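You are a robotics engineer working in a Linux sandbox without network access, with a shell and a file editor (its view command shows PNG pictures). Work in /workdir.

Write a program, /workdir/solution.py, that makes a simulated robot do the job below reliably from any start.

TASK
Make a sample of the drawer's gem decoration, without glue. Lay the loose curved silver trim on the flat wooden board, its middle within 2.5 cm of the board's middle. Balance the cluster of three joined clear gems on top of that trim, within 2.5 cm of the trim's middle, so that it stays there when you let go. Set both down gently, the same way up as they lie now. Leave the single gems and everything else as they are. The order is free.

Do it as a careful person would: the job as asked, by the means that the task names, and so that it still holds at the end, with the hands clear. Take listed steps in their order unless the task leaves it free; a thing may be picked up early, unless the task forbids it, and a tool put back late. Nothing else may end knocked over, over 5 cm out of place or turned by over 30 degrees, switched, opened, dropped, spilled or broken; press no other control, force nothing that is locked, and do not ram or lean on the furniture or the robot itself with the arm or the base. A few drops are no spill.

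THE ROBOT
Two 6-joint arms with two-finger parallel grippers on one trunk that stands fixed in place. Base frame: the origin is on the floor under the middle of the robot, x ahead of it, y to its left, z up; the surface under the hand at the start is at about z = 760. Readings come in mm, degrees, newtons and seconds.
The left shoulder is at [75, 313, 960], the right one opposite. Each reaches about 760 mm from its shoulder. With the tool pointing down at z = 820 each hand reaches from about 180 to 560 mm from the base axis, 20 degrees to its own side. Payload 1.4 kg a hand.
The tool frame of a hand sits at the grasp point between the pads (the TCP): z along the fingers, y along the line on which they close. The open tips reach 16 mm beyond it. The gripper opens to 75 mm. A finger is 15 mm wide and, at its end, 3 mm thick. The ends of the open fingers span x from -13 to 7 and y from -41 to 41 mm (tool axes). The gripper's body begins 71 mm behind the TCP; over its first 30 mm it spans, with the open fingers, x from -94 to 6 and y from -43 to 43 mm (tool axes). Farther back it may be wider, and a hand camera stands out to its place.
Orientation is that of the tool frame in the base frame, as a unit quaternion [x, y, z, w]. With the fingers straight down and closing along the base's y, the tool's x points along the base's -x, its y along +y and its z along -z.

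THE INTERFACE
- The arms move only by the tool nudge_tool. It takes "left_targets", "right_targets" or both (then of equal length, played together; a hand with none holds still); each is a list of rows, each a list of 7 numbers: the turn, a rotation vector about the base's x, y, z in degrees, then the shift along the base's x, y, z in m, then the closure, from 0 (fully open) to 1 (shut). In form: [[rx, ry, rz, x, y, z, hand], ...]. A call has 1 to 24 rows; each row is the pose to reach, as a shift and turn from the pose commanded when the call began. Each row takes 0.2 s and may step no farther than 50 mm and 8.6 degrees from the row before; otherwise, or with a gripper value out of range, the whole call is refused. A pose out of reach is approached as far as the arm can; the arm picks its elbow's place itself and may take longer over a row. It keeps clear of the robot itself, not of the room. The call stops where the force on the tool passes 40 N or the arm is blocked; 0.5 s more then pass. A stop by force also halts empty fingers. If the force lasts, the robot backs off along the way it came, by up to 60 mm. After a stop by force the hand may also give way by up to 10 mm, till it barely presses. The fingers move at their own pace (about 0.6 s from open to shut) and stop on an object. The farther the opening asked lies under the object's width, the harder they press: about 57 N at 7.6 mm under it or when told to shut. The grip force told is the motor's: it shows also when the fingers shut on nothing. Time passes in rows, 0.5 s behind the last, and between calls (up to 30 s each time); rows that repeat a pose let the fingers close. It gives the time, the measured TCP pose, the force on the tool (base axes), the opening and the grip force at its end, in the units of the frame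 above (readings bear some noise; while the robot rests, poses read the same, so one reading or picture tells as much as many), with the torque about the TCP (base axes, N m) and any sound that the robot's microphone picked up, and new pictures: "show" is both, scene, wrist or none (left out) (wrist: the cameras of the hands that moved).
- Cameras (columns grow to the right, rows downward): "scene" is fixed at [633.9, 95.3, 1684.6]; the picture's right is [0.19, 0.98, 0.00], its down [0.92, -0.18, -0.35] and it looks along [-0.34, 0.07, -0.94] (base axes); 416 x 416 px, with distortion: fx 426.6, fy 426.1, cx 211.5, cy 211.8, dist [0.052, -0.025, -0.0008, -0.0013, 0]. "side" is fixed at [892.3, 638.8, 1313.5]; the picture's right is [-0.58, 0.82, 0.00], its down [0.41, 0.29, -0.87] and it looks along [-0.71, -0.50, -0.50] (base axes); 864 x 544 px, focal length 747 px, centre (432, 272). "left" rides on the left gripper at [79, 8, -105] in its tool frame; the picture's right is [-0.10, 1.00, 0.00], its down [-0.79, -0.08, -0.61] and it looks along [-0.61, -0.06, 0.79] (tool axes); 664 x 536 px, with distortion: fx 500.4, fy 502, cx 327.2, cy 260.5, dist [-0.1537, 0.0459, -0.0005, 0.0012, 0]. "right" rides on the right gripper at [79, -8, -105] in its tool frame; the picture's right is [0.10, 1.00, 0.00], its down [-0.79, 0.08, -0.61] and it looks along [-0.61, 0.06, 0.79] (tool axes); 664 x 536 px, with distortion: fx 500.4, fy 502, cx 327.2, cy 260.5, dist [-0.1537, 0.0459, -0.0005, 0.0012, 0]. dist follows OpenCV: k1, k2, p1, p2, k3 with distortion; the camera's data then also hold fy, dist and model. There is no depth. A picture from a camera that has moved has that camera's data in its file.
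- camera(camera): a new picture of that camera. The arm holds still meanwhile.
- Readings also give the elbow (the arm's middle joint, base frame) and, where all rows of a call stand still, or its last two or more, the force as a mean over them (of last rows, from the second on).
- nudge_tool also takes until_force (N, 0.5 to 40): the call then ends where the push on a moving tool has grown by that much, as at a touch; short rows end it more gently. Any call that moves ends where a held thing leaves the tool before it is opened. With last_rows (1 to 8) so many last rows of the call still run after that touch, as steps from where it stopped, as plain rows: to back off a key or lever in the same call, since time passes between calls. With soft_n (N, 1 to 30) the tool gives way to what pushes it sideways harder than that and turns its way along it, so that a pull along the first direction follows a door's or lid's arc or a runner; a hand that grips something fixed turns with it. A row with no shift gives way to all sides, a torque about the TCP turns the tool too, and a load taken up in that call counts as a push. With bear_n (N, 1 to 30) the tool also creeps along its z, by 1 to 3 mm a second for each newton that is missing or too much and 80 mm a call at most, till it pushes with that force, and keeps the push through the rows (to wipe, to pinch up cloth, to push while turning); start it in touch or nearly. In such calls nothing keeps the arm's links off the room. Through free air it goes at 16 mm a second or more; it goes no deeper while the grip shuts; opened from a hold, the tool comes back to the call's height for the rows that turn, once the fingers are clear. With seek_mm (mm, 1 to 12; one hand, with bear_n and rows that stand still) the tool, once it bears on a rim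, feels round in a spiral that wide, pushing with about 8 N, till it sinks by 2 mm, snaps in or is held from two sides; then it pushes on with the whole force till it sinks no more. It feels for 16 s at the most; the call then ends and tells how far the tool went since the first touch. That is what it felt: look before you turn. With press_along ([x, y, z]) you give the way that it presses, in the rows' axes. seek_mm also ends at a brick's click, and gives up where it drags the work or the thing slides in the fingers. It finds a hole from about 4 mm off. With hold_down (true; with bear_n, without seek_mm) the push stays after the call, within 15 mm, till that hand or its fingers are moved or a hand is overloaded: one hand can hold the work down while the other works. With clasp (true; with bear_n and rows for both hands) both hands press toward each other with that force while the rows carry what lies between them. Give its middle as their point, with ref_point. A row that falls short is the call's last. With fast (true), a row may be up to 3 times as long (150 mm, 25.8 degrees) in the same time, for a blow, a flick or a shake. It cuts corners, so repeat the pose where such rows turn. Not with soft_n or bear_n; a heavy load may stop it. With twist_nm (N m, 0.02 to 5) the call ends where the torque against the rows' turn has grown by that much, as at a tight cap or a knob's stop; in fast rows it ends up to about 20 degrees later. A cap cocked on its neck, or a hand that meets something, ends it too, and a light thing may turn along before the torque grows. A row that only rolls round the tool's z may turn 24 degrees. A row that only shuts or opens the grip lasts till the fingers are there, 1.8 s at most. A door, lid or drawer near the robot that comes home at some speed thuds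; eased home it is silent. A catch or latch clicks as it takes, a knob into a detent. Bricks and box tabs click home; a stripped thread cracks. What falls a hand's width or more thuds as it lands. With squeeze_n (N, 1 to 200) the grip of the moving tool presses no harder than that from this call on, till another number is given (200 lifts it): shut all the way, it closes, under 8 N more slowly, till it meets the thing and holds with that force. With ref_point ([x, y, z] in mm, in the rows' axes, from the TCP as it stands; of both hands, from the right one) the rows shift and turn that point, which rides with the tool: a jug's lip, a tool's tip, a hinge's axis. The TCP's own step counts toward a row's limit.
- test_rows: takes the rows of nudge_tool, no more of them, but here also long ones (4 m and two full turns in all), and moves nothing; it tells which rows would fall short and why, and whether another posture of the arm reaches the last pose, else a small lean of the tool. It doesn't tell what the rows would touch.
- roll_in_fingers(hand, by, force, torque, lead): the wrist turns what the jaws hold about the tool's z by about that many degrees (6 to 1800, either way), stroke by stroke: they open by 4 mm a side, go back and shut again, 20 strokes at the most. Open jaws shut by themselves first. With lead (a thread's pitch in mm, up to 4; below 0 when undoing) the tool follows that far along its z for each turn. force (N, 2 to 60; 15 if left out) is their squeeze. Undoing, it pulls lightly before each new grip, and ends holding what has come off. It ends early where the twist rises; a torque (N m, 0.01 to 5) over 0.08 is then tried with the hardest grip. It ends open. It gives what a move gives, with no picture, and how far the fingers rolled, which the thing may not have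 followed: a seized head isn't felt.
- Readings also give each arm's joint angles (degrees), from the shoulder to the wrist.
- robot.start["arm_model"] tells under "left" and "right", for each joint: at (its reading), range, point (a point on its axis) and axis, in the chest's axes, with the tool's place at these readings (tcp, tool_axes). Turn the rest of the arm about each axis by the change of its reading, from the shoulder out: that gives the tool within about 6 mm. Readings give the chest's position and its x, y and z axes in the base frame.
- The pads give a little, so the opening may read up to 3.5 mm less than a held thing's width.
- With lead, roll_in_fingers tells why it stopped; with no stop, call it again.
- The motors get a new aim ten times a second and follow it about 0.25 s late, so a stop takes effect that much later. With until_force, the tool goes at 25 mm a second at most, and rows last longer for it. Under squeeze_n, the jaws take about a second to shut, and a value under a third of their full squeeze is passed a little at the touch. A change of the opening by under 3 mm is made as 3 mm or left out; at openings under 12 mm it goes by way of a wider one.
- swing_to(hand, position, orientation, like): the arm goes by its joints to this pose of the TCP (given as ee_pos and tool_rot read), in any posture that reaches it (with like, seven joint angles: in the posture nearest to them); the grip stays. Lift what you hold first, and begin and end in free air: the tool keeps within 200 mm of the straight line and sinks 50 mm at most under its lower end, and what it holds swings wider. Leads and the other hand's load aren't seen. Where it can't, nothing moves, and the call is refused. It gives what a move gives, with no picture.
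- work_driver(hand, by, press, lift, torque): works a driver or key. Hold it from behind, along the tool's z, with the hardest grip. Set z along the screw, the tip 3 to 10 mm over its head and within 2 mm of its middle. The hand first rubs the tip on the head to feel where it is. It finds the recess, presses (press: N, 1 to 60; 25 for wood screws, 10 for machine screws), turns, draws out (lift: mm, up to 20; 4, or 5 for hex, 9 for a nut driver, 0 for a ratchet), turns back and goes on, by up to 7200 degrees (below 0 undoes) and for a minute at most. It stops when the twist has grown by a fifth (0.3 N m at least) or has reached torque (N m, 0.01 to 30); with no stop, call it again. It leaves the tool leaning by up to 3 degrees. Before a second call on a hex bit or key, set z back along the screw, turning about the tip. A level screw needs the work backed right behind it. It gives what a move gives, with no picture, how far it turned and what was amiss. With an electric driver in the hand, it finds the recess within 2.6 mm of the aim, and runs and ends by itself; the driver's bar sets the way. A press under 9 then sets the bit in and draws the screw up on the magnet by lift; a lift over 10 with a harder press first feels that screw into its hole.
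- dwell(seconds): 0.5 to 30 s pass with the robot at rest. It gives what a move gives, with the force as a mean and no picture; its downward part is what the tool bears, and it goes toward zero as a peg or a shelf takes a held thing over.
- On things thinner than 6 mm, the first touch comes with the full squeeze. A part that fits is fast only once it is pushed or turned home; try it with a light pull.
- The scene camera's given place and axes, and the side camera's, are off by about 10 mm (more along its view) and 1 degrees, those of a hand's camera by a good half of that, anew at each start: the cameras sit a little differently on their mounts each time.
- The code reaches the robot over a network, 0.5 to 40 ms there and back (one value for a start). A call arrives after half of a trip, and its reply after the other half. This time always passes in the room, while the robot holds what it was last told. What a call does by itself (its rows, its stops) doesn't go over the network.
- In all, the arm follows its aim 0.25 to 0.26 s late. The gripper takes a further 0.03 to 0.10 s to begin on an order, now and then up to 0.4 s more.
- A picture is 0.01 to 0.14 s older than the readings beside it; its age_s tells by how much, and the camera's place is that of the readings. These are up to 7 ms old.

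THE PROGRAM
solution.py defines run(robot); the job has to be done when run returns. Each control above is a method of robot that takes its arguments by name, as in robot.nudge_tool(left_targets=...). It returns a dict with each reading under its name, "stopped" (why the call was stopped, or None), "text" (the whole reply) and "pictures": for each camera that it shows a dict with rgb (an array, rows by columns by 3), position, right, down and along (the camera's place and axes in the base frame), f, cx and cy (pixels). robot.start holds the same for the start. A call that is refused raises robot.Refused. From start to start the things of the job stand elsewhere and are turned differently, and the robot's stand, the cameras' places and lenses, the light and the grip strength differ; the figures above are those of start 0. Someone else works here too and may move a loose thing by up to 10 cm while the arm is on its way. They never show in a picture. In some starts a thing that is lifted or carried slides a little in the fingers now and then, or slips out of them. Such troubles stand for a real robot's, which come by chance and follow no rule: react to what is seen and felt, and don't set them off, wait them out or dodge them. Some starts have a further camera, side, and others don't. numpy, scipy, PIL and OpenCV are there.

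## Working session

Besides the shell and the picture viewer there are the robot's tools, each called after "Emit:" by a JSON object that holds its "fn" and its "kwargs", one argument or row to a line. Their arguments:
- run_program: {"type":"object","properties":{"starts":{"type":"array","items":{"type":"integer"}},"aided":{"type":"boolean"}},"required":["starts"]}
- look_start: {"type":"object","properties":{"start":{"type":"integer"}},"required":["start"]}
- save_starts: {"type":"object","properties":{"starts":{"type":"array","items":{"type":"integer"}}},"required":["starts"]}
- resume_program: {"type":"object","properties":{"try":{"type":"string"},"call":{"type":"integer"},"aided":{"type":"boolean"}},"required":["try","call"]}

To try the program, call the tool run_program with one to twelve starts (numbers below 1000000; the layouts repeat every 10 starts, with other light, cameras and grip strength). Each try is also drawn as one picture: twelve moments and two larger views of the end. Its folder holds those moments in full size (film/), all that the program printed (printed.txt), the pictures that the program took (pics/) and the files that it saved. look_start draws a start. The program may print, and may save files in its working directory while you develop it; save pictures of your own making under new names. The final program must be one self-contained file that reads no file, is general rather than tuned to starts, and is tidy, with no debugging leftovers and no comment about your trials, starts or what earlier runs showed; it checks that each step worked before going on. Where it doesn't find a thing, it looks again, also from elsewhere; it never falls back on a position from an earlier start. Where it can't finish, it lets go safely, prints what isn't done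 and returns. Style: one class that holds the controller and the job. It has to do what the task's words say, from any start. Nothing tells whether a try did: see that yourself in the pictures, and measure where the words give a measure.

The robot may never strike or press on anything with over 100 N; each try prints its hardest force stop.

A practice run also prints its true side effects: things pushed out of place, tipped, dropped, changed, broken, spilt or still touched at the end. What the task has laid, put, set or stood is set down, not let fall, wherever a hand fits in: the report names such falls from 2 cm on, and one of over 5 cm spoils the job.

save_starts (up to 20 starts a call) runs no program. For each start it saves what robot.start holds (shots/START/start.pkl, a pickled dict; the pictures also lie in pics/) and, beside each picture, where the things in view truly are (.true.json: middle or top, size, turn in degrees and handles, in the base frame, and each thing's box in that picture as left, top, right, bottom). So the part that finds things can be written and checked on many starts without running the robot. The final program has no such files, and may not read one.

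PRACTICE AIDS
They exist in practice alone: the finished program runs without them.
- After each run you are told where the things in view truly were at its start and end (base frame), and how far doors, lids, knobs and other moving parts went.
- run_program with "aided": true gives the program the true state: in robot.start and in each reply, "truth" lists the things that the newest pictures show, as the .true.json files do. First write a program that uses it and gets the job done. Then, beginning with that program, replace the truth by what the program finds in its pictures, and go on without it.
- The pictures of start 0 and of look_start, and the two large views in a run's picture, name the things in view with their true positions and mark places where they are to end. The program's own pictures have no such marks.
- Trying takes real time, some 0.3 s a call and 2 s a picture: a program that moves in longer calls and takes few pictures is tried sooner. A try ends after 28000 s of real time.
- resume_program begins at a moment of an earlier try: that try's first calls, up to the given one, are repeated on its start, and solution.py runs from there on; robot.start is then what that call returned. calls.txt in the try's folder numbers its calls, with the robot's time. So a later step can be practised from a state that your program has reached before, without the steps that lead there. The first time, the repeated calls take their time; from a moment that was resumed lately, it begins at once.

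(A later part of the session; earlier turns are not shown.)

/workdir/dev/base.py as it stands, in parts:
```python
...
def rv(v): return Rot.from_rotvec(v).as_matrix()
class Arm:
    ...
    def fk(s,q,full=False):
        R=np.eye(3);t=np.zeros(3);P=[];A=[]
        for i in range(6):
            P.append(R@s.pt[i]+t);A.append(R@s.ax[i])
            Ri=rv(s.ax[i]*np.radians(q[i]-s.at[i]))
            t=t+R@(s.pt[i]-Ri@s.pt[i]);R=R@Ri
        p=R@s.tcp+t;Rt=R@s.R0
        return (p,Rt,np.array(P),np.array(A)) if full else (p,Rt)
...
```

Emit:
{"fn": "run_program", "kwargs": {
  "starts": [0,8],
  "aided": true
}}

```text
start 0: the program ran to its end; ended at 88 s after 38 calls; force stops 0; side effects: none; picture: runs/002_start0/film.png
truly, at the start (base frame, mm): silver trim middle [518.0, 146.0, 772.0], turned -90.0 degrees; trial board middle [346.0, 73.0, 764.0], turned -102.0 degrees; gem cluster middle [385.0, -109.0, 763.0], turned 135.0 degrees; clear gem middle [578.0, 413.0, 767.0], turned -137.0 degrees; black gem middle [582.0, 555.0, 767.0], turned 67.0 degrees; clear gem middle [586.0, 438.0, 767.0], turned 154.0 degrees; orange gem middle [580.0, 592.0, 767.0], turned 91.0 degrees; white dish middle [605.0, 425.0, 773.0], turned -90.0 degrees; clear gem middle [599.0, 397.0, 767.0], turned -8.0 degrees; clear gem middle [607.0, 421.0, 767.0], turned -133.0 degrees; black gem middle [602.0, 581.0, 767.0], turned -136.0 degrees; blue dish middle [605.0, 575.0, 773.0], turned -90.0 degrees; orange gem middle [609.0, 559.0, 767.0], turned -83.0 degrees; clear gem middle [614.0, 443.0, 767.0], turned -67.0 degrees
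truly, at the end (base frame, mm): silver trim middle [518.0, 146.0, 772.0], turned -90.0 degrees; trial board middle [346.0, 73.0, 764.0], turned -102.0 degrees; gem cluster middle [385.0, -109.0, 763.0], turned 135.0 degrees; clear gem middle [578.0, 413.0, 767.0], turned -137.0 degrees; clear gem middle [599.0, 397.0, 767.0], turned -8.0 degrees; clear gem middle [586.0, 438.0, 767.0], turned 154.0 degrees; white dish middle [605.0, 425.0, 773.0], turned -90.0 degrees; clear gem middle [607.0, 421.0, 767.0], turned -133.0 degrees; clear gem middle [614.0, 443.0, 767.0], turned -67.0 degrees; clear gem middle [635.0, 427.0, 767.0], turned -128.0 degrees; hot glue gun middle [655.0, -328.0, 832.0], turned 90.0 degrees; black gem middle [582.0, 555.0, 767.0], turned 67.0 degrees; glue gun trigger middle [655.0, -330.0, 808.0], slid to -0.0 (shut 0.0, open 14.0); silicone mat middle [655.0, -300.0, 761.0], turned -90.0 degrees; orange gem middle [609.0, 559.0, 767.0], turned -83.0 degrees; blue dish middle [605.0, 575.0, 773.0], turned -90.0 degrees
truly, parts that move: glue gun trigger slides from 0 (shut) to 14 (open) mm: -0 at the start, -0 to -0 on the way, -0 at the end
5.   31.6 144.1] F [1.7, -0.7, 0.2] w 75.0 None
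left cmd [374.1 203.7 931.6] err [  40. -162.  -17.] [ 19.6  48.9 139.6] F [-5.0, 2.1, 0.1] w 75.0 None
left cmd [235.8 207.8 865.6] err [  37.2 -165.   -24. ] [ -9.4  69.7 130.8] F [3.5, -0.7, -0.9] w 75.0 None
left cmd [242.5  45.6 909.2] err [ 30.5 -15.7 -62. ] [-37.7  46.4  83.8] F [2.5, 0.5, -0.9] w 75.0 None
left cmd [300. 200. 980.] err [ 32.8 -14.6 -59.4] [-13.7  37.1  95.3] F [-4.5, -1.1, -1.3] w 75.0 None
left cmd [250. 330. 980.] err [ 34.8 -15.5 -59.6] [-13.6  36.9  95.3] F [-1.8, -1.2, -1.3] w 75.0 None
right cmd [ 433.1 -134.9  937.6] err [ 1.4 -3.9  1.7] [-0.  -0.3 -0.6] F [-5.1, -1.4, -1.0] w 75.0 None
clock: 65.7
left_ee_pos: [284.9, 314.5, 920.4]
left_tool_rot: [0.724, -0.622, 0.103, 0.28]
left_ft_force: [-2.2, -1.6, 0.3]
left_mean force: [-1.94, -1.57, -0.35]
left_moment: [-0.03, -0.05, 0.06]
left_width: 75.0
left_gripper_force: 0.0
left_joint angles: [-29.4, 16.5, 0.0, 113.8, 77.6, 68.4, 63.7]
left_elbow: [143.1, 346.9, 1213.0]
right_ee_pos: [434.5, -138.8, 939.3]
right_tool_rot: [0.739, -0.643, -0.148, -0.132]
right_ft_force: [-5.1, -1.4, -1.0]
right_mean force: [-5.59, -2.13, -2.04]
right_moment: [-0.02, -0.01, -0.03]
right_width: 75.0
right_gripper_force: 0.1
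right_joint angles: [20.0, 27.6, 0.0, 78.6, 68.5, 67.8, -76.9]
right_elbow: [194.2, -251.0, 1194.1]
right joints allow a turn about the tool's z of: [200.0, -40.0]
chest position: [-0.1, 0.0, 960.1]
chest axes: [[1.0, 0.0, 0.0], [0.0, 1.0, 0.0], [0.0, 0.0, 1.0]]
right cmd [227.4 -15.4 938.3] err [-1.5 -0.2  0.6] [ 0.2 -0.   0.2] F [-0.7, -3.1, -1.6] w 75.0 None
right cmd [402.3 -58.  872.3] err [ 0.7 -0.6  2.5] [ 0.1 -0.3 -0.4] F [-3.5, -2.1, 0.1] w 75.0 None
right cmd [313.2 -87.7 901.6] err [ 1.   0.2 -0.8] [0.1 0.5 0.5] F [3.1, 3.0, -1.4] w 75.0 None
right cmd [263.    8.9 933.1] err [-0.9 -2.1  2.5] [0.4 0.  0.3] F [0.3, -0.5, -0.2] w 75.0 None
right cmd [222.9 -79.  954. ] err [-1.3  0.9  0.5] [-0.2 -0.1 -0.4] F [2.6, 4.5, 2.6] w 75.0 None
right cmd [468.1 -90.  962.4] err [-1.2  0.9  3.4] [ 0.  -0.5 -0. ] F [-6.7, -2.4, -2.6] w 75.0 None
right cmd [ 317.9 -112.3  975.6] err [ 3.   1.3 -3.5] [0.1 0.2 0.2] F [3.6, 0.7, 1.9] w 75.0 None
right cmd [ 276.  -103.6  914.3] err [ 2.8  2.4 -2.1] [0.2 0.4 0.2] F [3.4, 1.3, 0.5] w 75.0 None
right cmd [ 374.7 -172.   990.3] err [-1.6  2.9  0.5] [ 0.5 -0.3 -0. ] F [-4.5, -1.1, -2.1] w 75.0 None
right cmd [ 300. -200.  980.] err [ 2.5  1.4 -1.6] [0.  0.3 0.3] F [3.9, 1.7, 1.0] w 75.0 None

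start 8: the program ran to its end; ended at 82 s after 38 calls; force stops 0; side effects: none; picture: runs/002_start8/film.png
truly, at the start (base frame, mm): silver trim middle [497.0, -34.0, 772.0], turned -90.0 degrees; trial board middle [367.0, 131.0, 764.0], turned -91.0 degrees; gem cluster middle [308.0, -173.0, 763.0], turned -98.0 degrees; hot glue gun middle [655.0, -328.0, 832.0], turned 90.0 degrees; clear gem middle [599.0, 397.0, 767.0], turned -8.0 degrees
truly, at the end (base frame, mm): silver trim middle [497.0, -34.0, 772.0], turned -90.0 degrees; trial board middle [367.0, 131.0, 764.0], turned -91.0 degrees; gem cluster middle [308.0, -173.0, 763.0], turned -98.0 degrees; glue gun switch middle [655.0, -302.0, 887.0], slid to 0.0 (shut 0.0, open 10.0); glue stick middle [655.0, -352.0, 893.0], turned -90.0 degrees; hot glue gun middle [655.0, -328.0, 832.0], turned 90.0 degrees; glue gun trigger middle [655.0, -330.0, 808.0], slid to -0.0 (shut 0.0, open 14.0); silicone mat middle [655.0, -300.0, 761.0], turned -90.0 degrees; white dish middle [605.0, 425.0, 773.0], turned -90.0 degrees; glue stick middle [802.0, -220.0, 769.0], turned 1.0 degrees
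truly, parts that move: glue gun trigger slides from 0 (shut) to 14 (open) mm: -0 at the start, -0 to -0 on the way, -0 at the end; glue gun switch slides from 0 (shut) to 10 (open) mm: 0 at the start, 0 to 0 on the way, 0 at the end
59.4] F [2.5, -1.2, 0.6] w 74.9 None
left cmd [323.9 321.4 926.3] err [ 75.2 -55.2  -2.3] [ 32.5 -30.6 -41.8] F [1.4, -1.1, 0.1] w 74.9 None
left cmd [405.8 169.9 929.2] err [31.1 19.7 -3.7] [  8.5 -12.6 -41.4] F [-3.1, 3.4, -0.2] w 74.9 None
left cmd [392.4 392.7 992.4] err [  44.9 -188.8  -63. ] [ 31.4 -21.5 -54.9] F [3.1, -3.4, 0.2] w 74.9 None
left cmd [300. 200. 980.] err [ 86.4 -95.8 -53.2] [ 28.3  19.4 -95. ] F [-3.7, 4.6, 0.2] w 74.9 None
left cmd [250. 330. 980.] err [ 84.6 -99.3 -58.9] [ 27.3  19.9 -94.8] F [1.8, -3.8, -0.1] w 74.9 None
right cmd [281.5 -37.  925.9] err [-1.  -3.7 -0.4] [-0.5 -0.  -0.8] F [-0.2, 0.0, 0.0] w 74.9 None
clock: 63.0
left_ee_pos: [334.5, 230.7, 921.1]
left_tool_rot: [0.726, 0.637, 0.209, -0.153]
left_ft_force: [2.5, -2.0, 0.1]
left_mean force: [2.23, -2.85, 0.06]
left_moment: [-0.01, 0.03, 0.07]
left_width: 74.9
left_gripper_force: 0.1
left_joint angles: [36.7, 17.4, 0.0, 109.0, 67.0, 117.1, -57.4]
left_elbow: [138.9, 241.0, 1212.0]
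right_ee_pos: [280.5, -40.7, 925.5]
right_tool_rot: [-0.58, 0.788, 0.121, 0.167]
right_ft_force: [-0.2, 0.0, 0.0]
right_mean force: [-3.34, -3.58, -1.29]
right_moment: [-0.1, 0.12, -0.08]
right_width: 74.9
right_gripper_force: 0.0
right_joint angles: [47.8, 5.0, 0.0, 112.3, 40.9, 80.3, -23.1]
right_elbow: [89.0, -268.0, 1223.1]
right joints allow a turn about the tool's z of: [150.0, -90.0]
chest position: [0.1, 0.0, 960.0]
chest axes: [[1.0, 0.0, 0.0], [0.0, 1.0, 0.0], [0.0, 0.0, 1.0]]
right cmd [468.1 -90.  962.4] err [ 0.6 -2.   3.2] [-0.  -0.8 -0.2] F [-7.2, -1.8, -2.4] w 74.9 None
right cmd [ 450.7 -154.   890.1] err [-0.8  1.6 -2.2] [-0.   1.  -0.4] F [5.2, 2.5, 0.3] w 74.9 None
right cmd [416.3 -39.2 989.6] err [-1.1 -0.4  2.9] [ 0.6 -0.4  0.4] F [-5.5, -3.7, -2.8] w 74.9 None
right cmd [ 317.9 -112.3  975.6] err [ 1.4  0.6 -1.5] [-0.7  0.   0.3] F [3.2, 2.7, 0.7] w 74.9 None
right cmd [461.3 -75.7 931.1] err [-1.4 -0.3  2. ] [-0.1 -0.5 -0. ] F [-6.4, -2.5, -2.2] w 74.9 None
right cmd [252.4  15.9 918.3] err [115.4 -51.5   4.5] [ 5.7 -0.8 21.1] F [6.3, 4.3, 1.6] w 74.9 None
right cmd [377.2 -15.8 854.8] err [116.4 -52.5  10.2] [ 5.4 -0.9 20.7] F [-6.6, -2.5, -1.3] w 74.9 None
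right cmd [359.1 -33.5 911.4] err [115.2 -51.7  -1.9] [ 4.6  0.1 20.7] F [-0.4, 0.5, -1.9] w 74.9 None
right cmd [ 377.2 -183.7  857. ] err [117.8 -51.6  12.4] [ 5.1 -2.6 20.7] F [-0.1, -0.6, 0.5] w 74.9 None
right cmd [ 300. -200.  980.] err [116.6 -51.    0.9] [ 6.7 -4.6 20.1] F [1.8, -0.4, -1.5] w 74.9 None
```

```bash
cd /workdir; ls runs/002_start0 runs/002_start0/pics | head -30; grep -E "^(left|right) cmd" runs/002_start0/printed.txt | head -16; python3 -c "
import pickle
st,log=pickle.load(open('runs/002_start0/log.pkl','rb'))
print(log[3].keys())
import re
for i,l in enumerate(log):
    ex=[x for x in l['text'].split('\n') if not re.match(r'(left|right)_|clock|chest|(left|right) joints allow',x)]
    if ex: print(i,ex)
print(log[3]['truth'] if 'truth' in log[3] else None)
" | cut -c1-700; head -c 1500 runs/002_start0/calls.txt
```

```text
runs/002_start0:
calls.txt
film
film.png
log.pkl
pics
printed.txt
solution.py

runs/002_start0/pics:
000_left.json
000_left.png
000_right.json
000_right.png
000_scene.json
000_scene.png
000_side.json
000_side.png
002_left.json
002_left.png
004_left.json
004_left.png
005_left.json
005_left.png
006_left.json
006_left.png
008_left.json
008_left.png
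009_left.json
009_left.png
right cmd [ 250. -330.  980.] err [-1.  -2.5 -0.7] [-0.6  0.3 -0.1] F [4.9, -1.1, 3.3] w 75.0 None
left cmd [265.2  89.3 982.1] err [-4.   3.9  0.1] [-0.2  0.2 -0.3] F [-3.2, 3.3, -2.9] w 75.0 None
left cmd [318.8 164.1 953.9] err [-2.4 -1.5  1.6] [-0.4 -0.2  0. ] F [0.3, -0.1, 1.8] w 75.0 None
left cmd [365.2 204.8 964.8] err [-2.2  1.1 -6. ] [0.5 0.6 0.1] F [0.4, -1.1, -0.8] w 75.0 None
left cmd [250.5  11.7 890.6] err [ 1.2 -2.   4.7] [-0.8 -0.2 -0.1] F [0.1, 0.8, 0.5] w 75.0 None
left cmd [261.6 184.6 886.2] err [ 2.6 -0.8 -0.2] [-0.  -0.5 -0. ] F [1.4, -2.0, -0.7] w 75.0 None
left cmd [375.4 243.2 981.9] err [-1.3 -3.2 -2.2] [ 0.1  0.1 -0.1] F [-3.8, 0.5, -2.6] w 75.0 None
left cmd [374.3 292.3 995. ] err [ 1.2 -2.9 -2.4] [-0.6 -0.2  0.1] F [-2.2, 0.9, -1.9] w 75.0 None
left cmd [242.3 265.5 999.9] err [ 1.4 -1.1  2.1] [ 0.5 -0.4 -0.3] F [-0.3, -0.3, -0.7] w 75.0 None
left cmd [263.5 105.7 989. ] err [-2.2  0.6  1.7] [-0.3 -0.1 -0.1] F [-2.3, 3.9, -1.2] w 75.0 None
left cmd [399.3 349.9 858.9] err [-3.1 -1.7  1.4] [ 0.4 -0.3  0.2] F [-4.0, -0.9, 0.3] w 75.0 None
left cmd [282.6 161.7 930. ] err [-4.9 -0.2  2.6] [-0.7  0.1 -0.5] F [-3.1, 2.0, -0.8] w 75.0 None
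left cmd [246.7  55.3 906.1] err [ 1.2  0.9 -1.6] [ 0.4 -0.1 -0.2] F [2.8, -1.6, 0.2] w 75.0 None
left cmd [397.9 336.6 958.9] err [-1.9 -0.5  1.5] [ 0.4 -0.2  0.2] F [-3.7, -0.8, -1.7] w 75.0 None
left cmd [405.6 370.2 985.6] err [-0.3 -1.9  3. ] [-0.3 -0.5 -0.6] F [-3.8, -1.3, -1.9] w 75.0 None
left cmd [316.3 235.4 969. ] err [ 3.7 -0.7  1.8] [-0.4  0.5 -0.1] F [3.9, -0.7, 1.7] w 75.0 None
dict_keys(['stopped', 'text', 'clock', 'left_ee_pos', 'left_tool_rot', 'left_ft_force', 'left_mean force', 'left_moment', 'left_width', 'left_gripper_force', 'left_joint angles', 'left_elbow', 'right_ee_pos', 'right_tool_rot', 'right_ft_force', 'right_mean force', 'right_moment', 'right_width', 'right_gripper_force', 'right_joint angles', 'right_elbow', "left joints allow a turn about the tool's z of", 'chest position', 'chest axes', 'truth', 'pictures', 'side', 'cmd'])
17 ['left hand out of reach, approached as far as the arm can: row 1 (row 1: joint 6 at its end (1 is at the shoulder); short by 2.0 mm and 3.0 degrees)']
18 ['left hand out of reach, approached as far as the arm can: row 1 (row 1: joint 6 at its end (1 is at the shoulder); short by 15.0 mm and 8.0 degrees)']
19 ['left hand out of reach, approached as far as the arm can: row 4 (row 4: joint 4 at its end (1 is at the shoulder); short by 5.0 mm and 3.0 degrees)']
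20 ['left hand out of reach, approached as far as the arm can: row 3 (row 3: joint 4 at its end (1 is at the shoulder); short by 25.0 mm and 4.0 degrees)']
21 ['left hand out of reach, approached as far as the arm can: row 2 (row 2: joint 4 at its end (1 is at the shoulder); short by 26.0 mm and 3.0 degrees)']
24 ['left hand out of reach, approached as far as the arm can: row 1 (row 1: joint 6 at its end (1 is at the shoulder); short by 7.0 mm and 2.0 degrees)']
[{'name': 'silver trim', 'centre': [518.0, 146.0, 772.0], 'size': [42.0, 128.0, 24.0], 'yaw': -90.0, 'tilt': 0, 'foot_top_z': [760.0, 784.0]}, {'name': 'trial board', 'centre': [346.0, 73.0, 764.0], 'size': [200.0, 110.0, 9.0], 'yaw': -102.0, 'tilt': 0, 'foot_top_z': [760.0, 769.0]}, {'name': 'gem cluster', 'centre': [385.0, -109.0, 763.0], 'size': [40.0, 38.0, 6.0], 'yaw': 135.0, 'tilt': 0, 'foot_top_z': [760.0, 766.0]}, {'name': 'clear gem', 'centre': [578.0, 413.0, 767.0], 'size': [20.0, 20.0, 6.0], 'yaw': -137.0, 'tilt': 0, 'foot_top_z': [764.0, 769.0]}, {'name': 'clear gem', 'centre': [599.0, 397.0, 767.0], 'size': [20.0, 20.0, 6.0], 'yaw': -8.0, 'tilt': 0, 'foot_top_z': [764.0, 769.0]}
1 2.3 s nudge_tool
2 5.4 s nudge_tool
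3 8.2 s nudge_tool
4 10.0 s nudge_tool
5 14.9 s nudge_tool
6 19.0 s nudge_tool
7 20.8 s nudge_tool
8 22.4 s nudge_tool
9 24.3 s nudge_tool
10 26.6 s nudge_tool
11 29.4 s nudge_tool
12 31.8 s nudge_tool
13 36.0 s nudge_tool
14 40.7 s nudge_tool
15 42.1 s nudge_tool
16 44.1 s nudge_tool
17 49.5 s nudge_tool
18 50.2 s nudge_tool
19 51.0 s nudge_tool
20 52.4 s nudge_tool
21 53.6 s nudge_tool
22 54.7 s nudge_tool
23 56.3 s nudge_tool
24 58.1 s nudge_tool
25 58.9 s nudge_tool
26 60.6 s nudge_tool
27 62.1 s nudge_tool
28 65.7 s nudge_tool
29 68.9 s nudge_tool
30 72.1 s nudge_tool
31 73.7 s nudge_tool
32 75.7 s nudge_tool
33 77.3 s nudge_tool
34 79.6 s nudge_tool
35 81.6 s nudge_tool
36 82.9 s nudge_tool
37 84.9 s nudge_tool
38 88.0 s nudge_tool
```

```bash
cd /workdir; cat > dev/brd.py <<'E'
import sys; sys.path.insert(0,'dev')
from base import *
from scipy.ndimage import map_coordinates
from scipy.optimize import least_squares
np.set_printoptions(precision=1,suppress=True,linewidth=170)
def KD(pic): return np.array([[pic['f'],0,pic['cx']],[0,pic.get('fy',pic['f']),pic['cy']],[0,0,1]]),np.array(pic.get('dist',np.zeros(5)),float)
def undist(pic,uv):
    K,D=KD(pic)
    return cv2.undistortPointsIter(np.asarray(uv,float).reshape(-1,1,2),K,D,None,None,(3,30,1e-9))[:,0] if hasattr(cv2,'undistortPointsIter') else cv2.undistortPoints(np.asarray(uv,float).reshape(-1,1,2),K,D,criteria=(3,30,1e-9))[:,0]
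def dist(pic,xy):
    K,D=KD(pic); return cv2.projectPoints(np.c_[xy,np.ones(len(xy))],np.zeros(3),np.zeros(3),K,D)[0][:,0]
def woodness(rgb):
    f=rgb.astype(np.float32)
    return f[...,0]*0.6+f[...,1]*0.4-f[...,2]
def board_corners(pic):
    rgb=pic['rgb']; w=cv2.GaussianBlur(woodness(rgb),(0,0),1)
    m=((w>48)&(rgb[...,0]>130)).astype(np.uint8)
    m=cv2.morphologyEx(m,cv2.MORPH_OPEN,np.ones((5,5)))
    cs,_=cv2.findContours(m,cv2.RETR_EXTERNAL,cv2.CHAIN_APPROX_NONE)
    if not cs: return None
    c=max(cs,key=cv2.contourArea)
    if cv2.contourArea(c)<4000: return None
    xy=undist(pic,c[:,0]).astype(np.float32)*500
    q=cv2.approxPolyN(cv2.convexHull(xy),4)[0] if hasattr(cv2,'approxPolyN') else None
    q=q.reshape(4,2)/500
    w=woodness(rgb)
    for it in range(2):
        lines=[]
        for i in range(4):
            a,b=q[i],q[(i+1)%4]; t=np.linspace(.06,.94,50)[:,None]
            P=dist(pic,a+t*(b-a)); d=np.gradient(P,axis=0); d/=np.linalg.norm(d,axis=1)[:,None]; n=np.c_[d[:,1],-d[:,0]]
            if (n[25]@(P[25]-dist(pic,q.mean(0)[None])[0]))<0: n=-n
            s=np.arange(-6,6.01,.25); S=P[:,None]+s[None,:,None]*n[:,None]
            prof=np.stack([map_coordinates(rgb[...,k].astype(float),[S[...,1],S[...,0]],order=1) for k in range(3)],-1)
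            g=np.linalg.norm(prof[:,4:]-prof[:,:-4],axis=-1); sg=s[2:-2]
            wood=prof[...,0]*.6+prof[...,1]*.4-prof[...,2]
            gw=wood[:,:-4]-wood[:,4:]
            k=gw.argmax(1)
            wt=g*(np.abs(sg[None]-sg[k][:,None])<1.6); wt=np.maximum(wt-0.5*wt.max(1,keepdims=True),0)+1e-9
            off=(wt*sg).sum(1)/wt.sum(1)
            E=P+off[:,None]*n
            ok=(E[:,0]>3)&(E[:,0]<660)&(E[:,1]>3)&(E[:,1]<532)
            if ok.sum()<15: return None
            E=undist(pic,E[ok])*500
            l=cv2.fitLine(E.astype(np.float32),cv2.DIST_WELSCH,0.5,0.001,0.001).ravel()
            nn=np.array([l[1],-l[0]]); r=(E-l[2:])@nn
            if np.mean(np.abs(r)<0.7)<0.55: return None
            lines.append(np.r_[nn,-nn@l[2:]/500])
        q=np.array([np.cross(lines[i-1],lines[i]) for i in range(4)]); q=q[:,:2]/q[:,2:]
    return q
def truecorners(b):
    a=np.radians(b['yaw']); u=np.array([np.cos(a),np.sin(a),0]); v=np.array([-u[1],u[0],0])
    return np.array([np.array([*b['centre'][:2],769])+i*100*u+j*55*v for i,j in((-1,-1),(1,-1),(1,1),(-1,1))])
def load(run):
    st,log=pickle.load(open(run+'/log.pkl','rb'))
    b=[t for t in st['truth'] if t['name']=='trial board'][0]; C=truecorners(b)
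    out=[]
    for i,l in enumerate(log):
        k=l['side']
        if k not in l['pictures']: continue
        pic=l['pictures'][k]; q=board_corners(pic)
        if q is None: continue
        M=np.array([pic['right'],pic['down'],pic['along']]); X=(C-pic['position'])@M.T; pr=X[:,:2]/X[:,2:]
        idx=[np.linalg.norm(q-p,axis=1).argmin() for p in pr]
        if len(set(idx))<4: continue
        out.append(dict(i=i,k=k,pic=pic,xy=q[idx],l=l,M=M))
    return st,C,out
if __name__=='__main__':
  for run in sys.argv[1:]:
    st,C,obs=load(run)
    for o in obs:
        pic,l,k,M=o['pic'],o['l'],o['k'],o['M']
        tcp=np.array(l[k+'_ee_pos']); Rt=Rot.from_quat(l[k+'_tool_rot']).as_matrix()
        def res(x):
            Q=rv(x[:3]); pos=tcp+x[3:]+Q@(pic['position']-tcp)
            X=(C-pos)@(M@Q.T).T
            return ((X[:,:2]/X[:,2:]-o['xy'])*500).ravel()
        r=least_squares(res,np.zeros(6),x_scale=[.01]*3+[2]*3)
        print(o['i'],k[0],'q',np.array(l[k+'_joint angles'])[[0,1,3,4,5,6]],'rot',np.degrees(r.x[:3]),'rot_tool',np.degrees(Rt.T@r.x[:3]),'dp',r.x[3:],'dp_tool',Rt.T@r.x[3:],'res %.2f'%np.abs(r.fun).max())
E
python3 -c "import cv2;print(cv2.__version__)"; python3 dev/brd.py runs/002_start0 runs/002_start8
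```

```text
4.12.0
1 l q [42.9  8.4 94.5 73.1 91.6 25.7] rot [3.5 0.3 0.4] rot_tool [-3.2  1.3 -0.2] dp [3.3 4.7 2.9] dp_tool [-2.   5.4 -2.8] res 1.43
2 l q [ 37.5  15.8  94.   76.   95.8 -43.4] rot [ 2.8 -2.5 -0. ] rot_tool [-2.9  2.4 -0.4] dp [0.5 7.9 6.2] dp_tool [ 8.6  1.8 -5. ] res 0.48
3 l q [ 27.8  14.6  94.3  73.9  95.7 -70.8] rot [ 3.6 -2.3  0. ] rot_tool [-1.7  3.9 -0.3] dp [0.4 2.4 8.1] dp_tool [ 3.3 -0.1 -7.8] res 0.64
4 l q [ 54.9  18.5 101.3  63.3 100.5 109.9] rot [ 3.3 -1.2  0.8] rot_tool [-1.1 -3.4 -0.6] dp [ 3.1 -4.4 -4.2] dp_tool [ 2.6 -5.1  3.8] res 1.47
6 l q [ 12.    9.8  92.7  74.8  77.7 -77.5] rot [ 4.  -1.1  0.5] rot_tool [-1.2  4.  -0.3] dp [-3.6  2.1  5. ] dp_tool [ 1.  -3.6 -5.4] res 0.80
7 l q [ 11.5  10.4  91.   78.9  93.1 -80.6] rot [ 3.7 -1.5  0.2] rot_tool [-1.4  3.8 -0.3] dp [-2.3 -0.7 10.1] dp_tool [ -0.2  -2.2 -10.1] res 0.70
8 l q [  7.2 -21.6 115.9  78.6  72.  -69.6] rot [ 2.6 -0.2  0.6] rot_tool [-0.9  2.5 -0.2] dp [ 2.4  3.7 -8.3] dp_tool [5.7 3.  6.9] res 0.04
9 l q [41.9 12.6 88.4 80.7 89.5 10.4] rot [ 3.2 -0.3  0.1] rot_tool [-2.8  1.4 -0.2] dp [4.5 7.  3.9] dp_tool [-0.   8.3 -3.9] res 1.12
10 l q [ -12.    23.5  103.2   61.7   68.7 -112.5] rot [2.3 0.2 0.1] rot_tool [ 0.5  2.2 -0.3] dp [ 2.  10.6 -0.2] dp_tool [10.   0.3 -4. ] res 0.03
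11 l q [ 38.8   6.  109.3  65.6  90.4 -38.5] rot [ 2.6 -2.2  0.2] rot_tool [-2.7  2.  -0.3] dp [2.  9.5 1.3] dp_tool [ 8.9  4.  -1.2] res 0.09
12 l q [ 41.6   9.4 112.8  58.   85.4  90.8] rot [ 4.  -0.1  0.6] rot_tool [-2.5 -3.1 -0.8] dp [ 1.6 -3.3 -1.2] dp_tool [ 1.3 -3.4  1.3] res 1.50
13 l q [  -6.5   15.4   90.2   78.    75.  -104.5] rot [ 2.4 -0.   0.2] rot_tool [ 0.2  2.4 -0.3] dp [ 0.7 10.1  2.5] dp_tool [ 9.1 -0.6 -5.1] res 0.07
14 l q [ -6.6  16.4  83.   80.8  84.8 -97.3] rot [ 2.2 -0.3  0.3] rot_tool [-0.3  2.2 -0.2] dp [-1.   8.9  5.7] dp_tool [ 8.4 -1.1 -6.4] res 0.18
15 l q [ 25.3   4.2 103.4  74.8  94.2 -65.8] rot [ 3.8 -2.5  0.5] rot_tool [-2.3  3.9 -0.7] dp [-2.4  3.2  8.9] dp_tool [ 3.8 -2.5 -8.5] res 0.33
16 l q [ 32.2  13.7  98.9  60.6  71.2 112.7] rot [2.8 0.2 0.4] rot_tool [-0.5 -2.7 -0.6] dp [-0.7 -2.3 -0.2] dp_tool [2.2 0.3 1. ] res 0.05
17 l q [ 32.   11.5 101.6  58.6  71.7 117.2] rot [ 2.7 -0.   0.2] rot_tool [-0.1 -2.7 -0.3] dp [-1.8 -3.2 -0. ] dp_tool [3.1 1.4 1.2] res 0.18
18 l q [ 31.9  11.3 102.   58.3  71.7 117.2] rot [ 2.6 -0.1  0.2] rot_tool [-0.1 -2.6 -0.2] dp [-2.1 -3.1  0.2] dp_tool [3.2 1.7 0.9] res 0.12
27 r q [ 20.   27.6  78.6  68.5  67.8 -76.9] rot [-2.2  2.2 -3.6] rot_tool [-0.8  1.9  4.3] dp [-0.7  2.1 -6. ] dp_tool [0.4 0.5 6.3] res 0.05
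29 r q [ 33.5  31.2  87.9  51.7  72.7 -62.1] rot [-2.7  1.5 -3.4] rot_tool [-0.6  2.6  3.8] dp [ 1.1  0.9 -7.2] dp_tool [ 1.7 -1.2  7.1] res 0.07
30 r q [ 40.3  13.5 106.7  49.8  81.5 -37.9] rot [-2.7  0.8 -3.8] rot_tool [0.6 2.8 3.8] dp [ 5.3 -1.6 -7.9] dp_tool [ 2.4 -5.6  7.5] res 0.21
31 r q [55.6 28.2 78.9 69.6 90.2  9.9] rot [-2.9  0.2 -3.3] rot_tool [2.1 2.2 3.2] dp [ 14.2  -5.5 -10.3] dp_tool [ -5.3 -14.1  10.5] res 0.73
35 r q [ 40.   -4.8 125.4  36.3  81.3 -18.5] rot [-2.2  1.4 -3.8] rot_tool [1.4 2.6 3.5] dp [ 7.5 -2.1 -7.4] dp_tool [ 1.3 -7.6  7.4] res 0.01
36 r q [ 27.8  17.   81.9  79.1  86.8 -64.6] rot [-3.1  1.5 -3.1] rot_tool [-1.5  3.   3.1] dp [ 5.  11.6 -5.3] dp_tool [-11.   -5.5   6.1] res 0.80
2 l q [  6.4 -11.4 112.   76.   85.2 -52.3] rot [-0.3 -1.1 -1.4] rot_tool [-0.6 -0.8  1.5] dp [ 3.3 -3.5 -8.7] dp_tool [-3.8  1.1  9.1] res 0.80
3 l q [ -4.7  14.3  95.1  70.5  80.8 -88.8] rot [ 0.5 -0.9 -1.3] rot_tool [-0.7  0.4  1.4] dp [ 4.3 -7.  -1.4] dp_tool [-7.   3.6  2.6] res 0.79
4 l q [ 46.2   3.6 108.6  68.4  98.   95. ] rot [ 1.2  1.6 -0.5] rot_tool [-1.9  0.2  0.7] dp [ 2.  -6.2 -6.2] dp_tool [ 4.1 -5.6  5.7] res 1.73
5 l q [ 11.5  10.1  91.   79.5  93.5 -80.5] rot [-0.  -0.4 -1.4] rot_tool [-0.5 -0.   1.3] dp [ 5.  -5.  -3.3] dp_tool [-5.   5.2  3. ] res 0.77
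6 l q [ 29.2  11.4  95.5  80.9  93.8 -23.3] rot [-0.9 -0.7 -0.9] rot_tool [-0.1 -1.1  0.9] dp [ 1.4  5.4 -5.9] dp_tool [2.5 4.3 6.4] res 0.11
7 l q [  -6.3   16.8   91.    73.2   84.6 -104.4] rot [ 0.4 -0.7 -1.5] rot_tool [-0.5  0.5  1.5] dp [ 6.8 -8.3 -1. ] dp_tool [-7.1  7.8  1.7] res 0.86
8 l q [ -12.    24.1  101.5   62.6   69.  -112.8] rot [ 0.4 -1.3 -1.5] rot_tool [-0.6  0.6  1.8] dp [  7.5 -12.8  -2.6] dp_tool [-9.5  9.5  6.8] res 1.82
9 l q [  6.8 -15.1 123.7  64.4  78.1 -60.6] rot [-0.4 -1.1 -1.2] rot_tool [-0.6 -0.8  1.4] dp [  5.9  -3.9 -10.1] dp_tool [-3.3  3.9 11.3] res 1.04
11 l q [-21.2   0.  106.7  74.6  67.2 -93.5] rot [ 0.8 -2.2 -0.7] rot_tool [-1.9  0.1  1.5] dp [ 0.5 -9.6 -2.7] dp_tool [-7.5 -2.5  6. ] res 0.81
12 l q [35.1  5.1 96.  79.4 85.7 80.5] rot [ 0.7  1.  -0.7] rot_tool [-1.2  0.2  0.6] dp [ 1.  -6.2 -4.1] dp_tool [ 3.4 -5.   4.4] res 0.78
13 l q [ 45.9  11.3 111.1  59.5  98.  106.6] rot [ 1.2  1.1 -0.3] rot_tool [-1.5 -0.4  0.5] dp [ 0.2 -5.1 -8.1] dp_tool [ 5.5 -2.6  7.4] res 1.90
14 l q [  -6.6   15.7   90.    78.1   74.7 -104.8] rot [ 0.4 -1.1 -1.3] rot_tool [-0.6  0.5  1.5] dp [ 6.7 -9.1 -2.4] dp_tool [-7.1  7.8  4.5] res 1.03
15 l q [ 27.1 -14.6 120.1  67.9  85.9 -29.5] rot [-1.1 -0.  -1.5] rot_tool [ 0.8 -1.   1.4] dp [  8.3   3.  -10.8] dp_tool [-0.5  8.7 10.9] res 0.59
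16 l q [ 22.8  29.3  77.4  73.5  94.8 -83.3] rot [-0.8 -0.2 -1.3] rot_tool [-0.5 -0.7  1.3] dp [ 5.3  0.6 -5.1] dp_tool [1.7 4.9 5.3] res 0.19
17 l q [ 23.3  39.   61.6  87.6  92.5 -44.7] rot [-0.9 -0.5 -0.9] rot_tool [-0.2 -0.9  0.9] dp [ 4.3  5.3 -6. ] dp_tool [2.5 6.4 6. ] res 0.24
20 l q [ 22.6  34.3  68.4  87.7  97.5 -52.1] rot [-1.  -0.3 -0.9] rot_tool [-0.2 -1.   0.9] dp [ 4.5  4.6 -5.9] dp_tool [2.  5.9 6.1] res 0.66
21 l q [  15.1   -7.5  132.6   30.5   95.9 -117.4] rot [ -3.9 -42.9  -2.2] rot_tool [-35.2  24.8   0.7] dp [-96.7  -9.3 -46.6] dp_tool [-77.6 -74.7   1.3] res 30.21
22 l q [  15.2   -7.5  132.6   30.5   95.9 -117.3] rot [ -3.8 -42.9  -2.1] rot_tool [-35.2  24.9   0.6] dp [-97.   -9.  -46.5] dp_tool [-77.5 -75.1   1. ] res 30.13
24 l q [  29.7    8.1  118.9   34.2  114.2 -117.5] rot [-17.1 -51.1  -3.4] rot_tool [-41.1  31.4 -15.7] dp [-125.1   34.3  -47.6] dp_tool [ -89.8 -104.6   -8.8] res 25.62
27 r q [ 47.8   5.  112.3  40.9  80.3 -23.1] rot [-1.5  4.  -2.1] rot_tool [-2.3  2.6  3.3] dp [ 10.8 -11.6 -18.7] dp_tool [ 14.8 -13.7  13.9] res 0.19
28 r q [ 24.3  41.7  50.   82.   68.3 -75.3] rot [-0.2  3.9 -2.6] rot_tool [-2.6 -0.5  3.9] dp [  5.6  -1.4 -11.7] dp_tool [ 6.7 -5.1  9.9] res 0.08
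29 r q [ 20.4  34.5  79.3  64.9  74.5 -81.4] rot [ 0.2  3.6 -2.8] rot_tool [-2.6 -1.   3.6] dp [  5.6  -0.9 -12.9] dp_tool [ 5.4 -5.5 11.8] res 0.02
30 r q [ 35.2  36.   53.2  80.   75.  -54.9] rot [-1.   3.7 -2.6] rot_tool [-2.8  0.9  3.7] dp [  6.8  -6.7 -13.7] dp_tool [10.8 -6.6 10.9] res 0.17
31 r q [ 33.2   1.4 104.4  56.4  75.3 -38.9] rot [-0.7  4.  -2.2] rot_tool [-2.5  1.7  3.5] dp [  6.1  -7.3 -14.1] dp_tool [10.5 -7.8 10.9] res 0.02
32 r q [ 26.5  38.5  62.9  69.7  68.9 -68.1] rot [-0.4  4.  -2.5] rot_tool [-2.7  0.   3.8] dp [  5.8  -2.4 -12.1] dp_tool [ 7.5 -5.4 10.1] res 0.08
33 r q [ 39.3  25.4  85.6  55.7  77.4 -38.8] rot [-1.3  3.8 -2.4] rot_tool [-2.6  1.9  3.5] dp [  7.8  -9.5 -14.5] dp_tool [12.1 -9.6 11.1] res 0.10
35 r q [ 23.6  44.9  57.5  75.4  64.9 -86.7] rot [-0.3  4.  -2.6] rot_tool [-2.3 -1.1  4. ] dp [  5.    0.2 -12.2] dp_tool [ 6.6 -4.6 10.4] res 0.09
36 r q [   3.5   42.3   71.6   71.4   63.3 -109.4] rot [ 1.3  3.4 -3. ] rot_tool [-1.  -2.2  4. ] dp [ 7.8  5.5 -8.6] dp_tool [ 2.  -8.8  9.2] res 0.08
```

```bash
cd /workdir; cat > dev/fit.py <<'E'
from brd import *
np.set_printoptions(precision=2,suppress=True,linewidth=170)
def run1(run,k,use):
    st,C,obs=load(run); obs=[o for o in obs if o['k']==k]
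    arm=Arm(st,k); good=[]
    for o in obs:
        pic,l,M=o['pic'],o['l'],o['M']
        tcp=np.array(l[k+'_ee_pos']); Rt=Rot.from_quat(l[k+'_tool_rot']).as_matrix()
        def res(x):
            Q=rv(x[:3]); pos=tcp+x[3:]+Q@(pic['position']-tcp)
            X=(C-pos)@(M@Q.T).T
            return ((X[:,:2]/X[:,2:]-o['xy'])*500).ravel()
        r=least_squares(res,np.zeros(6),x_scale=[.01]*3+[2]*3)
        if np.abs(r.fun).max()<3:
            o['q']=np.array(l[k+'_joint angles'])[arm.keep]; o['tcp']=tcp;o['Rt']=Rt
            p,R,P,A=arm.fk(o['q'],True); o['P']=P;o['A']=A
            ms=[(P[1]+P[2])/2,(P[2]+P[3])/2,P[4],(P[5]+p)/2]; mm=[1.4,1.0,.8,1.0]; first=[1,2,3,5]
            o['tau']=np.array([sum(m*9.81*np.cross(c-P[j],[0,0,-1])@A[j]/1000 for c,m,f in zip(ms,mm,first) if f>=j) for j in range(6)])
            good.append(o)
    c0=C.mean(0)
    sig=dict(off=[3]*6,sag=[.5]*6,mr=[1]*3,mt=[6]*3,tr=[4]*3,tt=[8]*3,br=[3]*3,bt=[10]*3,f=[.02],b=[.4,.4,.4,.4])
    names=[n for n in sig if n in use or n=='b']; S=np.concatenate([sig[n] for n in names])
    def unpack(x):
        d={n:np.zeros(len(sig[n])) for n in sig};i=0
        for n in names: d[n]=x[i:i+len(sig[n])]*sig[n]; i+=len(sig[n])
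        return d
    def res(x):
        d=unpack(x); out=[]
        Cb=(C-c0)@rv(np.radians([0,0,d['b'][3]])).T+c0+d['b'][:3]
        for o in good:
            p0,R0=arm.fk(o['q']); p1,R1=arm.fk(o['q']+d['off']+d['sag']*o['tau'])
            Q=R1@R0.T; tcp=o['tcp']+p1-p0; Rt=Q@o['Rt']
            B=rv(np.radians(d['br'])); tcp=B@(tcp-arm.pt[0])+arm.pt[0]+d['bt']; Rt=B@Rt
            tcp=tcp+Rt@d['tt']; Rt=Rt@rv(np.radians(d['tr']))
            cp=o['Rt'].T@(o['pic']['position']-o['tcp'])+d['mt']; cR=rv(np.radians(d['mr']))@o['Rt'].T@o['M'].T
            X=(Cb-(tcp+Rt@cp))@(Rt@cR)
            out.append(((X[:,:2]/X[:,2:]*(1+d['f'])-o['xy'])*500).ravel())
        return np.r_[np.concatenate(out),x*0.5]
    r=least_squares(res,np.zeros(len(S)),loss='soft_l1')
    e=r.fun[:-len(S)].reshape(-1,8)
    print(run,k,use,'rms %.2f med %.2f'%(np.sqrt((e**2).mean()),np.median(np.abs(e))),np.abs(e).max(1).round(1))
    d=unpack(r.x); print('    ',{n:d[n] for n in names})
for run in sys.argv[1:]:
    for k in('left','right'):
        for use in(['off','mr','mt'],['off','sag','mr','mt'],['off','sag','mr','mt','f'],['off','sag','mr','mt','br','bt','f']):
            run1(run,k,use)
E
python3 dev/fit.py runs/002_start0 runs/002_start8 | sed 's/array//g'
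```

```text
runs/002_start0 left ['off', 'mr', 'mt'] rms 1.67 med 0.80 [2.7 1.5 3.6 3.7 4.9 6.6 3.9 2.4 3.9 2.3 2.6 2.9 2.2 2.9 2.2 1.6 2.1]
     {'off': ([ 0.89,  0.88, -1.16,  1.63,  2.57,  0.93]), 'mr': ([-0.98,  0.08, -0.67]), 'mt': ([ 5.46, -3.39, -3.26]), 'b': ([-3.45,  0.78,  1.17,  0.32])}
runs/002_start0 left ['off', 'sag', 'mr', 'mt'] rms 1.47 med 0.83 [2.2 1.5 2.9 3.1 4.1 5.2 3.3 3.  2.6 2.2 2.5 2.9 1.7 1.9 1.9 1.6 2.1]
     {'off': ([ 1.14, -0.59,  0.49,  1.7 ,  2.54,  0.96]), 'sag': ([ 0.  ,  0.08, -0.22,  0.69,  0.92,  0.02]), 'mr': ([-1.04,  0.18, -0.66]), 'mt': ([ 6.04, -3.74,  1.31]), 'b': ([-6.13,  0.94, -0.06,  0.12])}
runs/002_start0 left ['off', 'sag', 'mr', 'mt', 'f'] rms 1.46 med 0.83 [2.3 1.4 2.9 3.1 3.9 5.2 3.1 2.9 2.6 2.2 2.7 3.  1.8 1.9 1.8 1.6 2.1]
     {'off': ([ 1.12, -0.63,  0.56,  1.71,  2.53,  0.94]), 'sag': ([ 0.  ,  0.08, -0.23,  0.7 ,  0.94,  0.02]), 'mr': ([-1.03,  0.16, -0.67]), 'mt': ([ 6.92, -3.65,  0.52]), 'f': ([0.]), 'b': ([-6.08,  0.93, -0.07,  0.14])}
runs/002_start0 left ['off', 'sag', 'mr', 'mt', 'br', 'bt', 'f'] rms 1.37 med 0.68 [2.2 1.7 2.5 3.  3.4 3.9 2.7 3.2 3.7 1.3 2.9 3.6 2.3 1.7 1.4 2.1 2.5]
     {'off': ([ 1.91, -0.77,  0.73,  0.85,  2.4 ,  1.03]), 'sag': ([-0.  ,  0.13, -0.1 ,  0.96,  1.36,  0.01]), 'mr': ([-0.92,  0.39, -0.39]), 'mt': ([ 6.04, -2.75,  1.93]), 'br': ([ 0.18, -0.84,  0.86]), 'bt': ([ 6.47, -2.94,  2.69]), 'f': ([-0.]), 'b': ([-0.01,  0.  , -0.  ,  0.  ])}
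runs/002_start0 right ['off', 'mr', 'mt'] rms 1.45 med 0.66 [0.8 1.6 3.2 1.2 1.3 5. ]
     {'off': ([-0.33,  1.69,  0.66,  0.58,  1.25,  2.21]), 'mr': ([ 0.55, -0.38,  0.57]), 'mt': ([-10.72,  -6.46,  -2.02]), 'b': ([-0.18, -0.29,  0.16,  0.16])}
runs/002_start0 right ['off', 'sag', 'mr', 'mt'] rms 1.34 med 0.55 [1.4 1.2 3.  1.1 1.5 4.6]
     {'off': ([-0.35,  1.85,  2.92,  0.7 ,  1.25,  2.46]), 'sag': ([-0.  , -0.03, -0.41,  0.34,  0.89, -0.02]), 'mr': ([ 0.51, -0.39,  0.61]), 'mt': ([-10.38,  -5.76,  -0.19]), 'b': ([-0.15, -0.16,  0.11, -0.17])}
runs/002_start0 right ['off', 'sag', 'mr', 'mt', 'f'] rms 1.33 med 0.54 [1.4 1.3 3.1 1.1 1.5 4.4]
     {'off': ([-0.35,  1.79,  2.81,  0.73,  1.24,  2.46]), 'sag': ([-0.  , -0.03, -0.39,  0.36,  0.95, -0.02]), 'mr': ([ 0.5 , -0.39,  0.61]), 'mt': ([-9.63, -5.86, -0.89]), 'f': ([0.]), 'b': ([-0.14, -0.15,  0.11, -0.19])}
runs/002_start0 right ['off', 'sag', 'mr', 'mt', 'br', 'bt', 'f'] rms 0.96 med 0.53 [0.8 0.7 2.2 1.4 1.1 3. ]
     {'off': ([-0.23,  1.56,  2.08,  1.18,  0.89,  3.69]), 'sag': ([ 0.  ,  0.  , -0.18, -0.21,  1.76, -0.02]), 'mr': ([0.11, 0.18, 0.47]), 'mt': ([-10.77,  -2.9 ,  -6.97]), 'br': ([ 0.36, -1.99,  0.81]), 'bt': ([ 10.12,  -2.92, -12.69]), 'f': ([0.01]), 'b': ([-0.01,  0.  ,  0.02, -0.13])}
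runs/002_start8 left ['off', 'mr', 'mt'] rms 1.92 med 1.17 [4.1 3.1 3.4 4.  1.8 2.5 3.5 1.  2.7 3.6 4.2 2.3 3.3 6.1 3.2 2. ]
     {'off': ([ 0.8 , -1.  ,  0.44,  0.6 , -0.31, -3.21]), 'mr': ([-0.22, -0.05, -0.69]), 'mt': ([3.12, 3.96, 8.88]), 'b': ([-9.28,  0.87, -0.61, -2.13])}
runs/002_start8 left ['off', 'sag', 'mr', 'mt'] rms 1.52 med 0.97 [2.6 1.8 3.2 3.1 2.  2.3 5.5 1.3 1.7 3.9 3.7 1.8 3.6 2.8 2.4 1.3]
     {'off': ([ 1.17, -3.93,  4.41,  0.56, -0.44, -2.35]), 'sag': ([-0.  ,  0.2 , -0.51,  1.53,  1.05, -0.01]), 'mr': ([-0.28,  0.14, -0.35]), 'mt': ([ 5.03,  3.5 , 11.14]), 'b': ([-15.63,   0.93,  -0.52,  -1.95])}
runs/002_start8 left ['off', 'sag', 'mr', 'mt', 'f'] rms 1.49 med 0.89 [2.2 2.1 3.7 2.6 2.2 1.5 5.5 1.6 2.1 3.1 3.4 1.9 3.4 2.6 2.3 1.6]
     {'off': ([ 1.05, -3.86,  4.3 ,  0.46, -0.49, -2.35]), 'sag': ([ 0.  ,  0.2 , -0.49,  1.5 ,  1.05,  0.01]), 'mr': ([-0.28,  0.14, -0.37]), 'mt': ([8.64, 3.58, 5.73]), 'f': ([0.02]), 'b': ([-14.92,   0.91,  -0.58,  -1.81])}
runs/002_start8 left ['off', 'sag', 'mr', 'mt', 'br', 'bt', 'f'] rms 1.35 med 0.79 [1.1 1.8 3.4 2.1 1.9 1.7 3.4 1.7 2.5 2.9 3.3 2.2 3.  3.6 2.1 1.3]
     {'off': ([ 0.06, -3.79,  3.21, -0.77, -0.6 , -2.69]), 'sag': ([-0.  ,  0.22, -0.09,  1.4 ,  1.87,  0.04]), 'mr': ([-0.08,  0.04, -0.51]), 'mt': ([ 8.65,  4.05, 12.88]), 'br': ([ 0.48, -0.45,  1.01]), 'bt': ([  9.77, -12.33,   9.91]), 'f': ([0.01]), 'b': ([-0.01,  0.02, -0.01, -0.07])}
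runs/002_start8 right ['off', 'mr', 'mt'] rms 0.97 med 0.63 [2.1 0.8 1.8 1.1 2.2 1.2 0.9 2.2 1. ]
     {'off': ([-2.33,  0.16,  0.32,  2.92, -2.5 ,  2.28]), 'mr': ([0.79, 0.94, 0.35]), 'mt': ([-4.91, -6.95, 10.58]), 'b': ([-0.34, -0.31,  0.27, -2.25])}
runs/002_start8 right ['off', 'sag', 'mr', 'mt'] rms 0.70 med 0.43 [1.8 0.7 0.7 1.  1.  1.6 0.9 1.9 1.1]
     {'off': ([-2.75, -1.63, -0.62,  2.09, -2.44,  1.54]), 'sag': ([-0.  ,  0.11,  0.25,  1.34,  0.41,  0.13]), 'mr': ([0.73, 0.78, 0.49]), 'mt': ([-8.41, -6.29, 13.88]), 'b': ([-0.41, -0.41,  0.02, -2.05])}
runs/002_start8 right ['off', 'sag', 'mr', 'mt', 'f'] rms 0.70 med 0.43 [1.8 0.7 0.7 1.  0.9 1.6 0.9 1.9 1.1]
     {'off': ([-2.75, -1.62, -0.64,  2.09, -2.44,  1.54]), 'sag': ([-0.  ,  0.11,  0.26,  1.34,  0.42,  0.13]), 'mr': ([0.73, 0.78, 0.49]), 'mt': ([-8.3 , -6.28, 13.75]), 'f': ([0.]), 'b': ([-0.41, -0.41,  0.02, -2.05])}
runs/002_start8 right ['off', 'sag', 'mr', 'mt', 'br', 'bt', 'f'] rms 0.35 med 0.22 [0.5 0.5 0.6 0.7 0.7 0.7 0.5 0.7 0.9]
     {'off': ([ 0.19, -2.6 ,  1.07,  1.98, -2.3 ,  2.46]), 'sag': ([0.  , 0.15, 0.26, 0.7 , 0.79, 0.09]), 'mr': ([0.15, 0.96, 0.2 ]), 'mt': ([-3.35, -0.41, 16.15]), 'br': ([ 0.67, -1.51, -0.73]), 'bt': ([27.94, -4.15, -3.23]), 'f': ([0.]), 'b': ([-0.03,  0.01,  0.01, -0.22])}
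```

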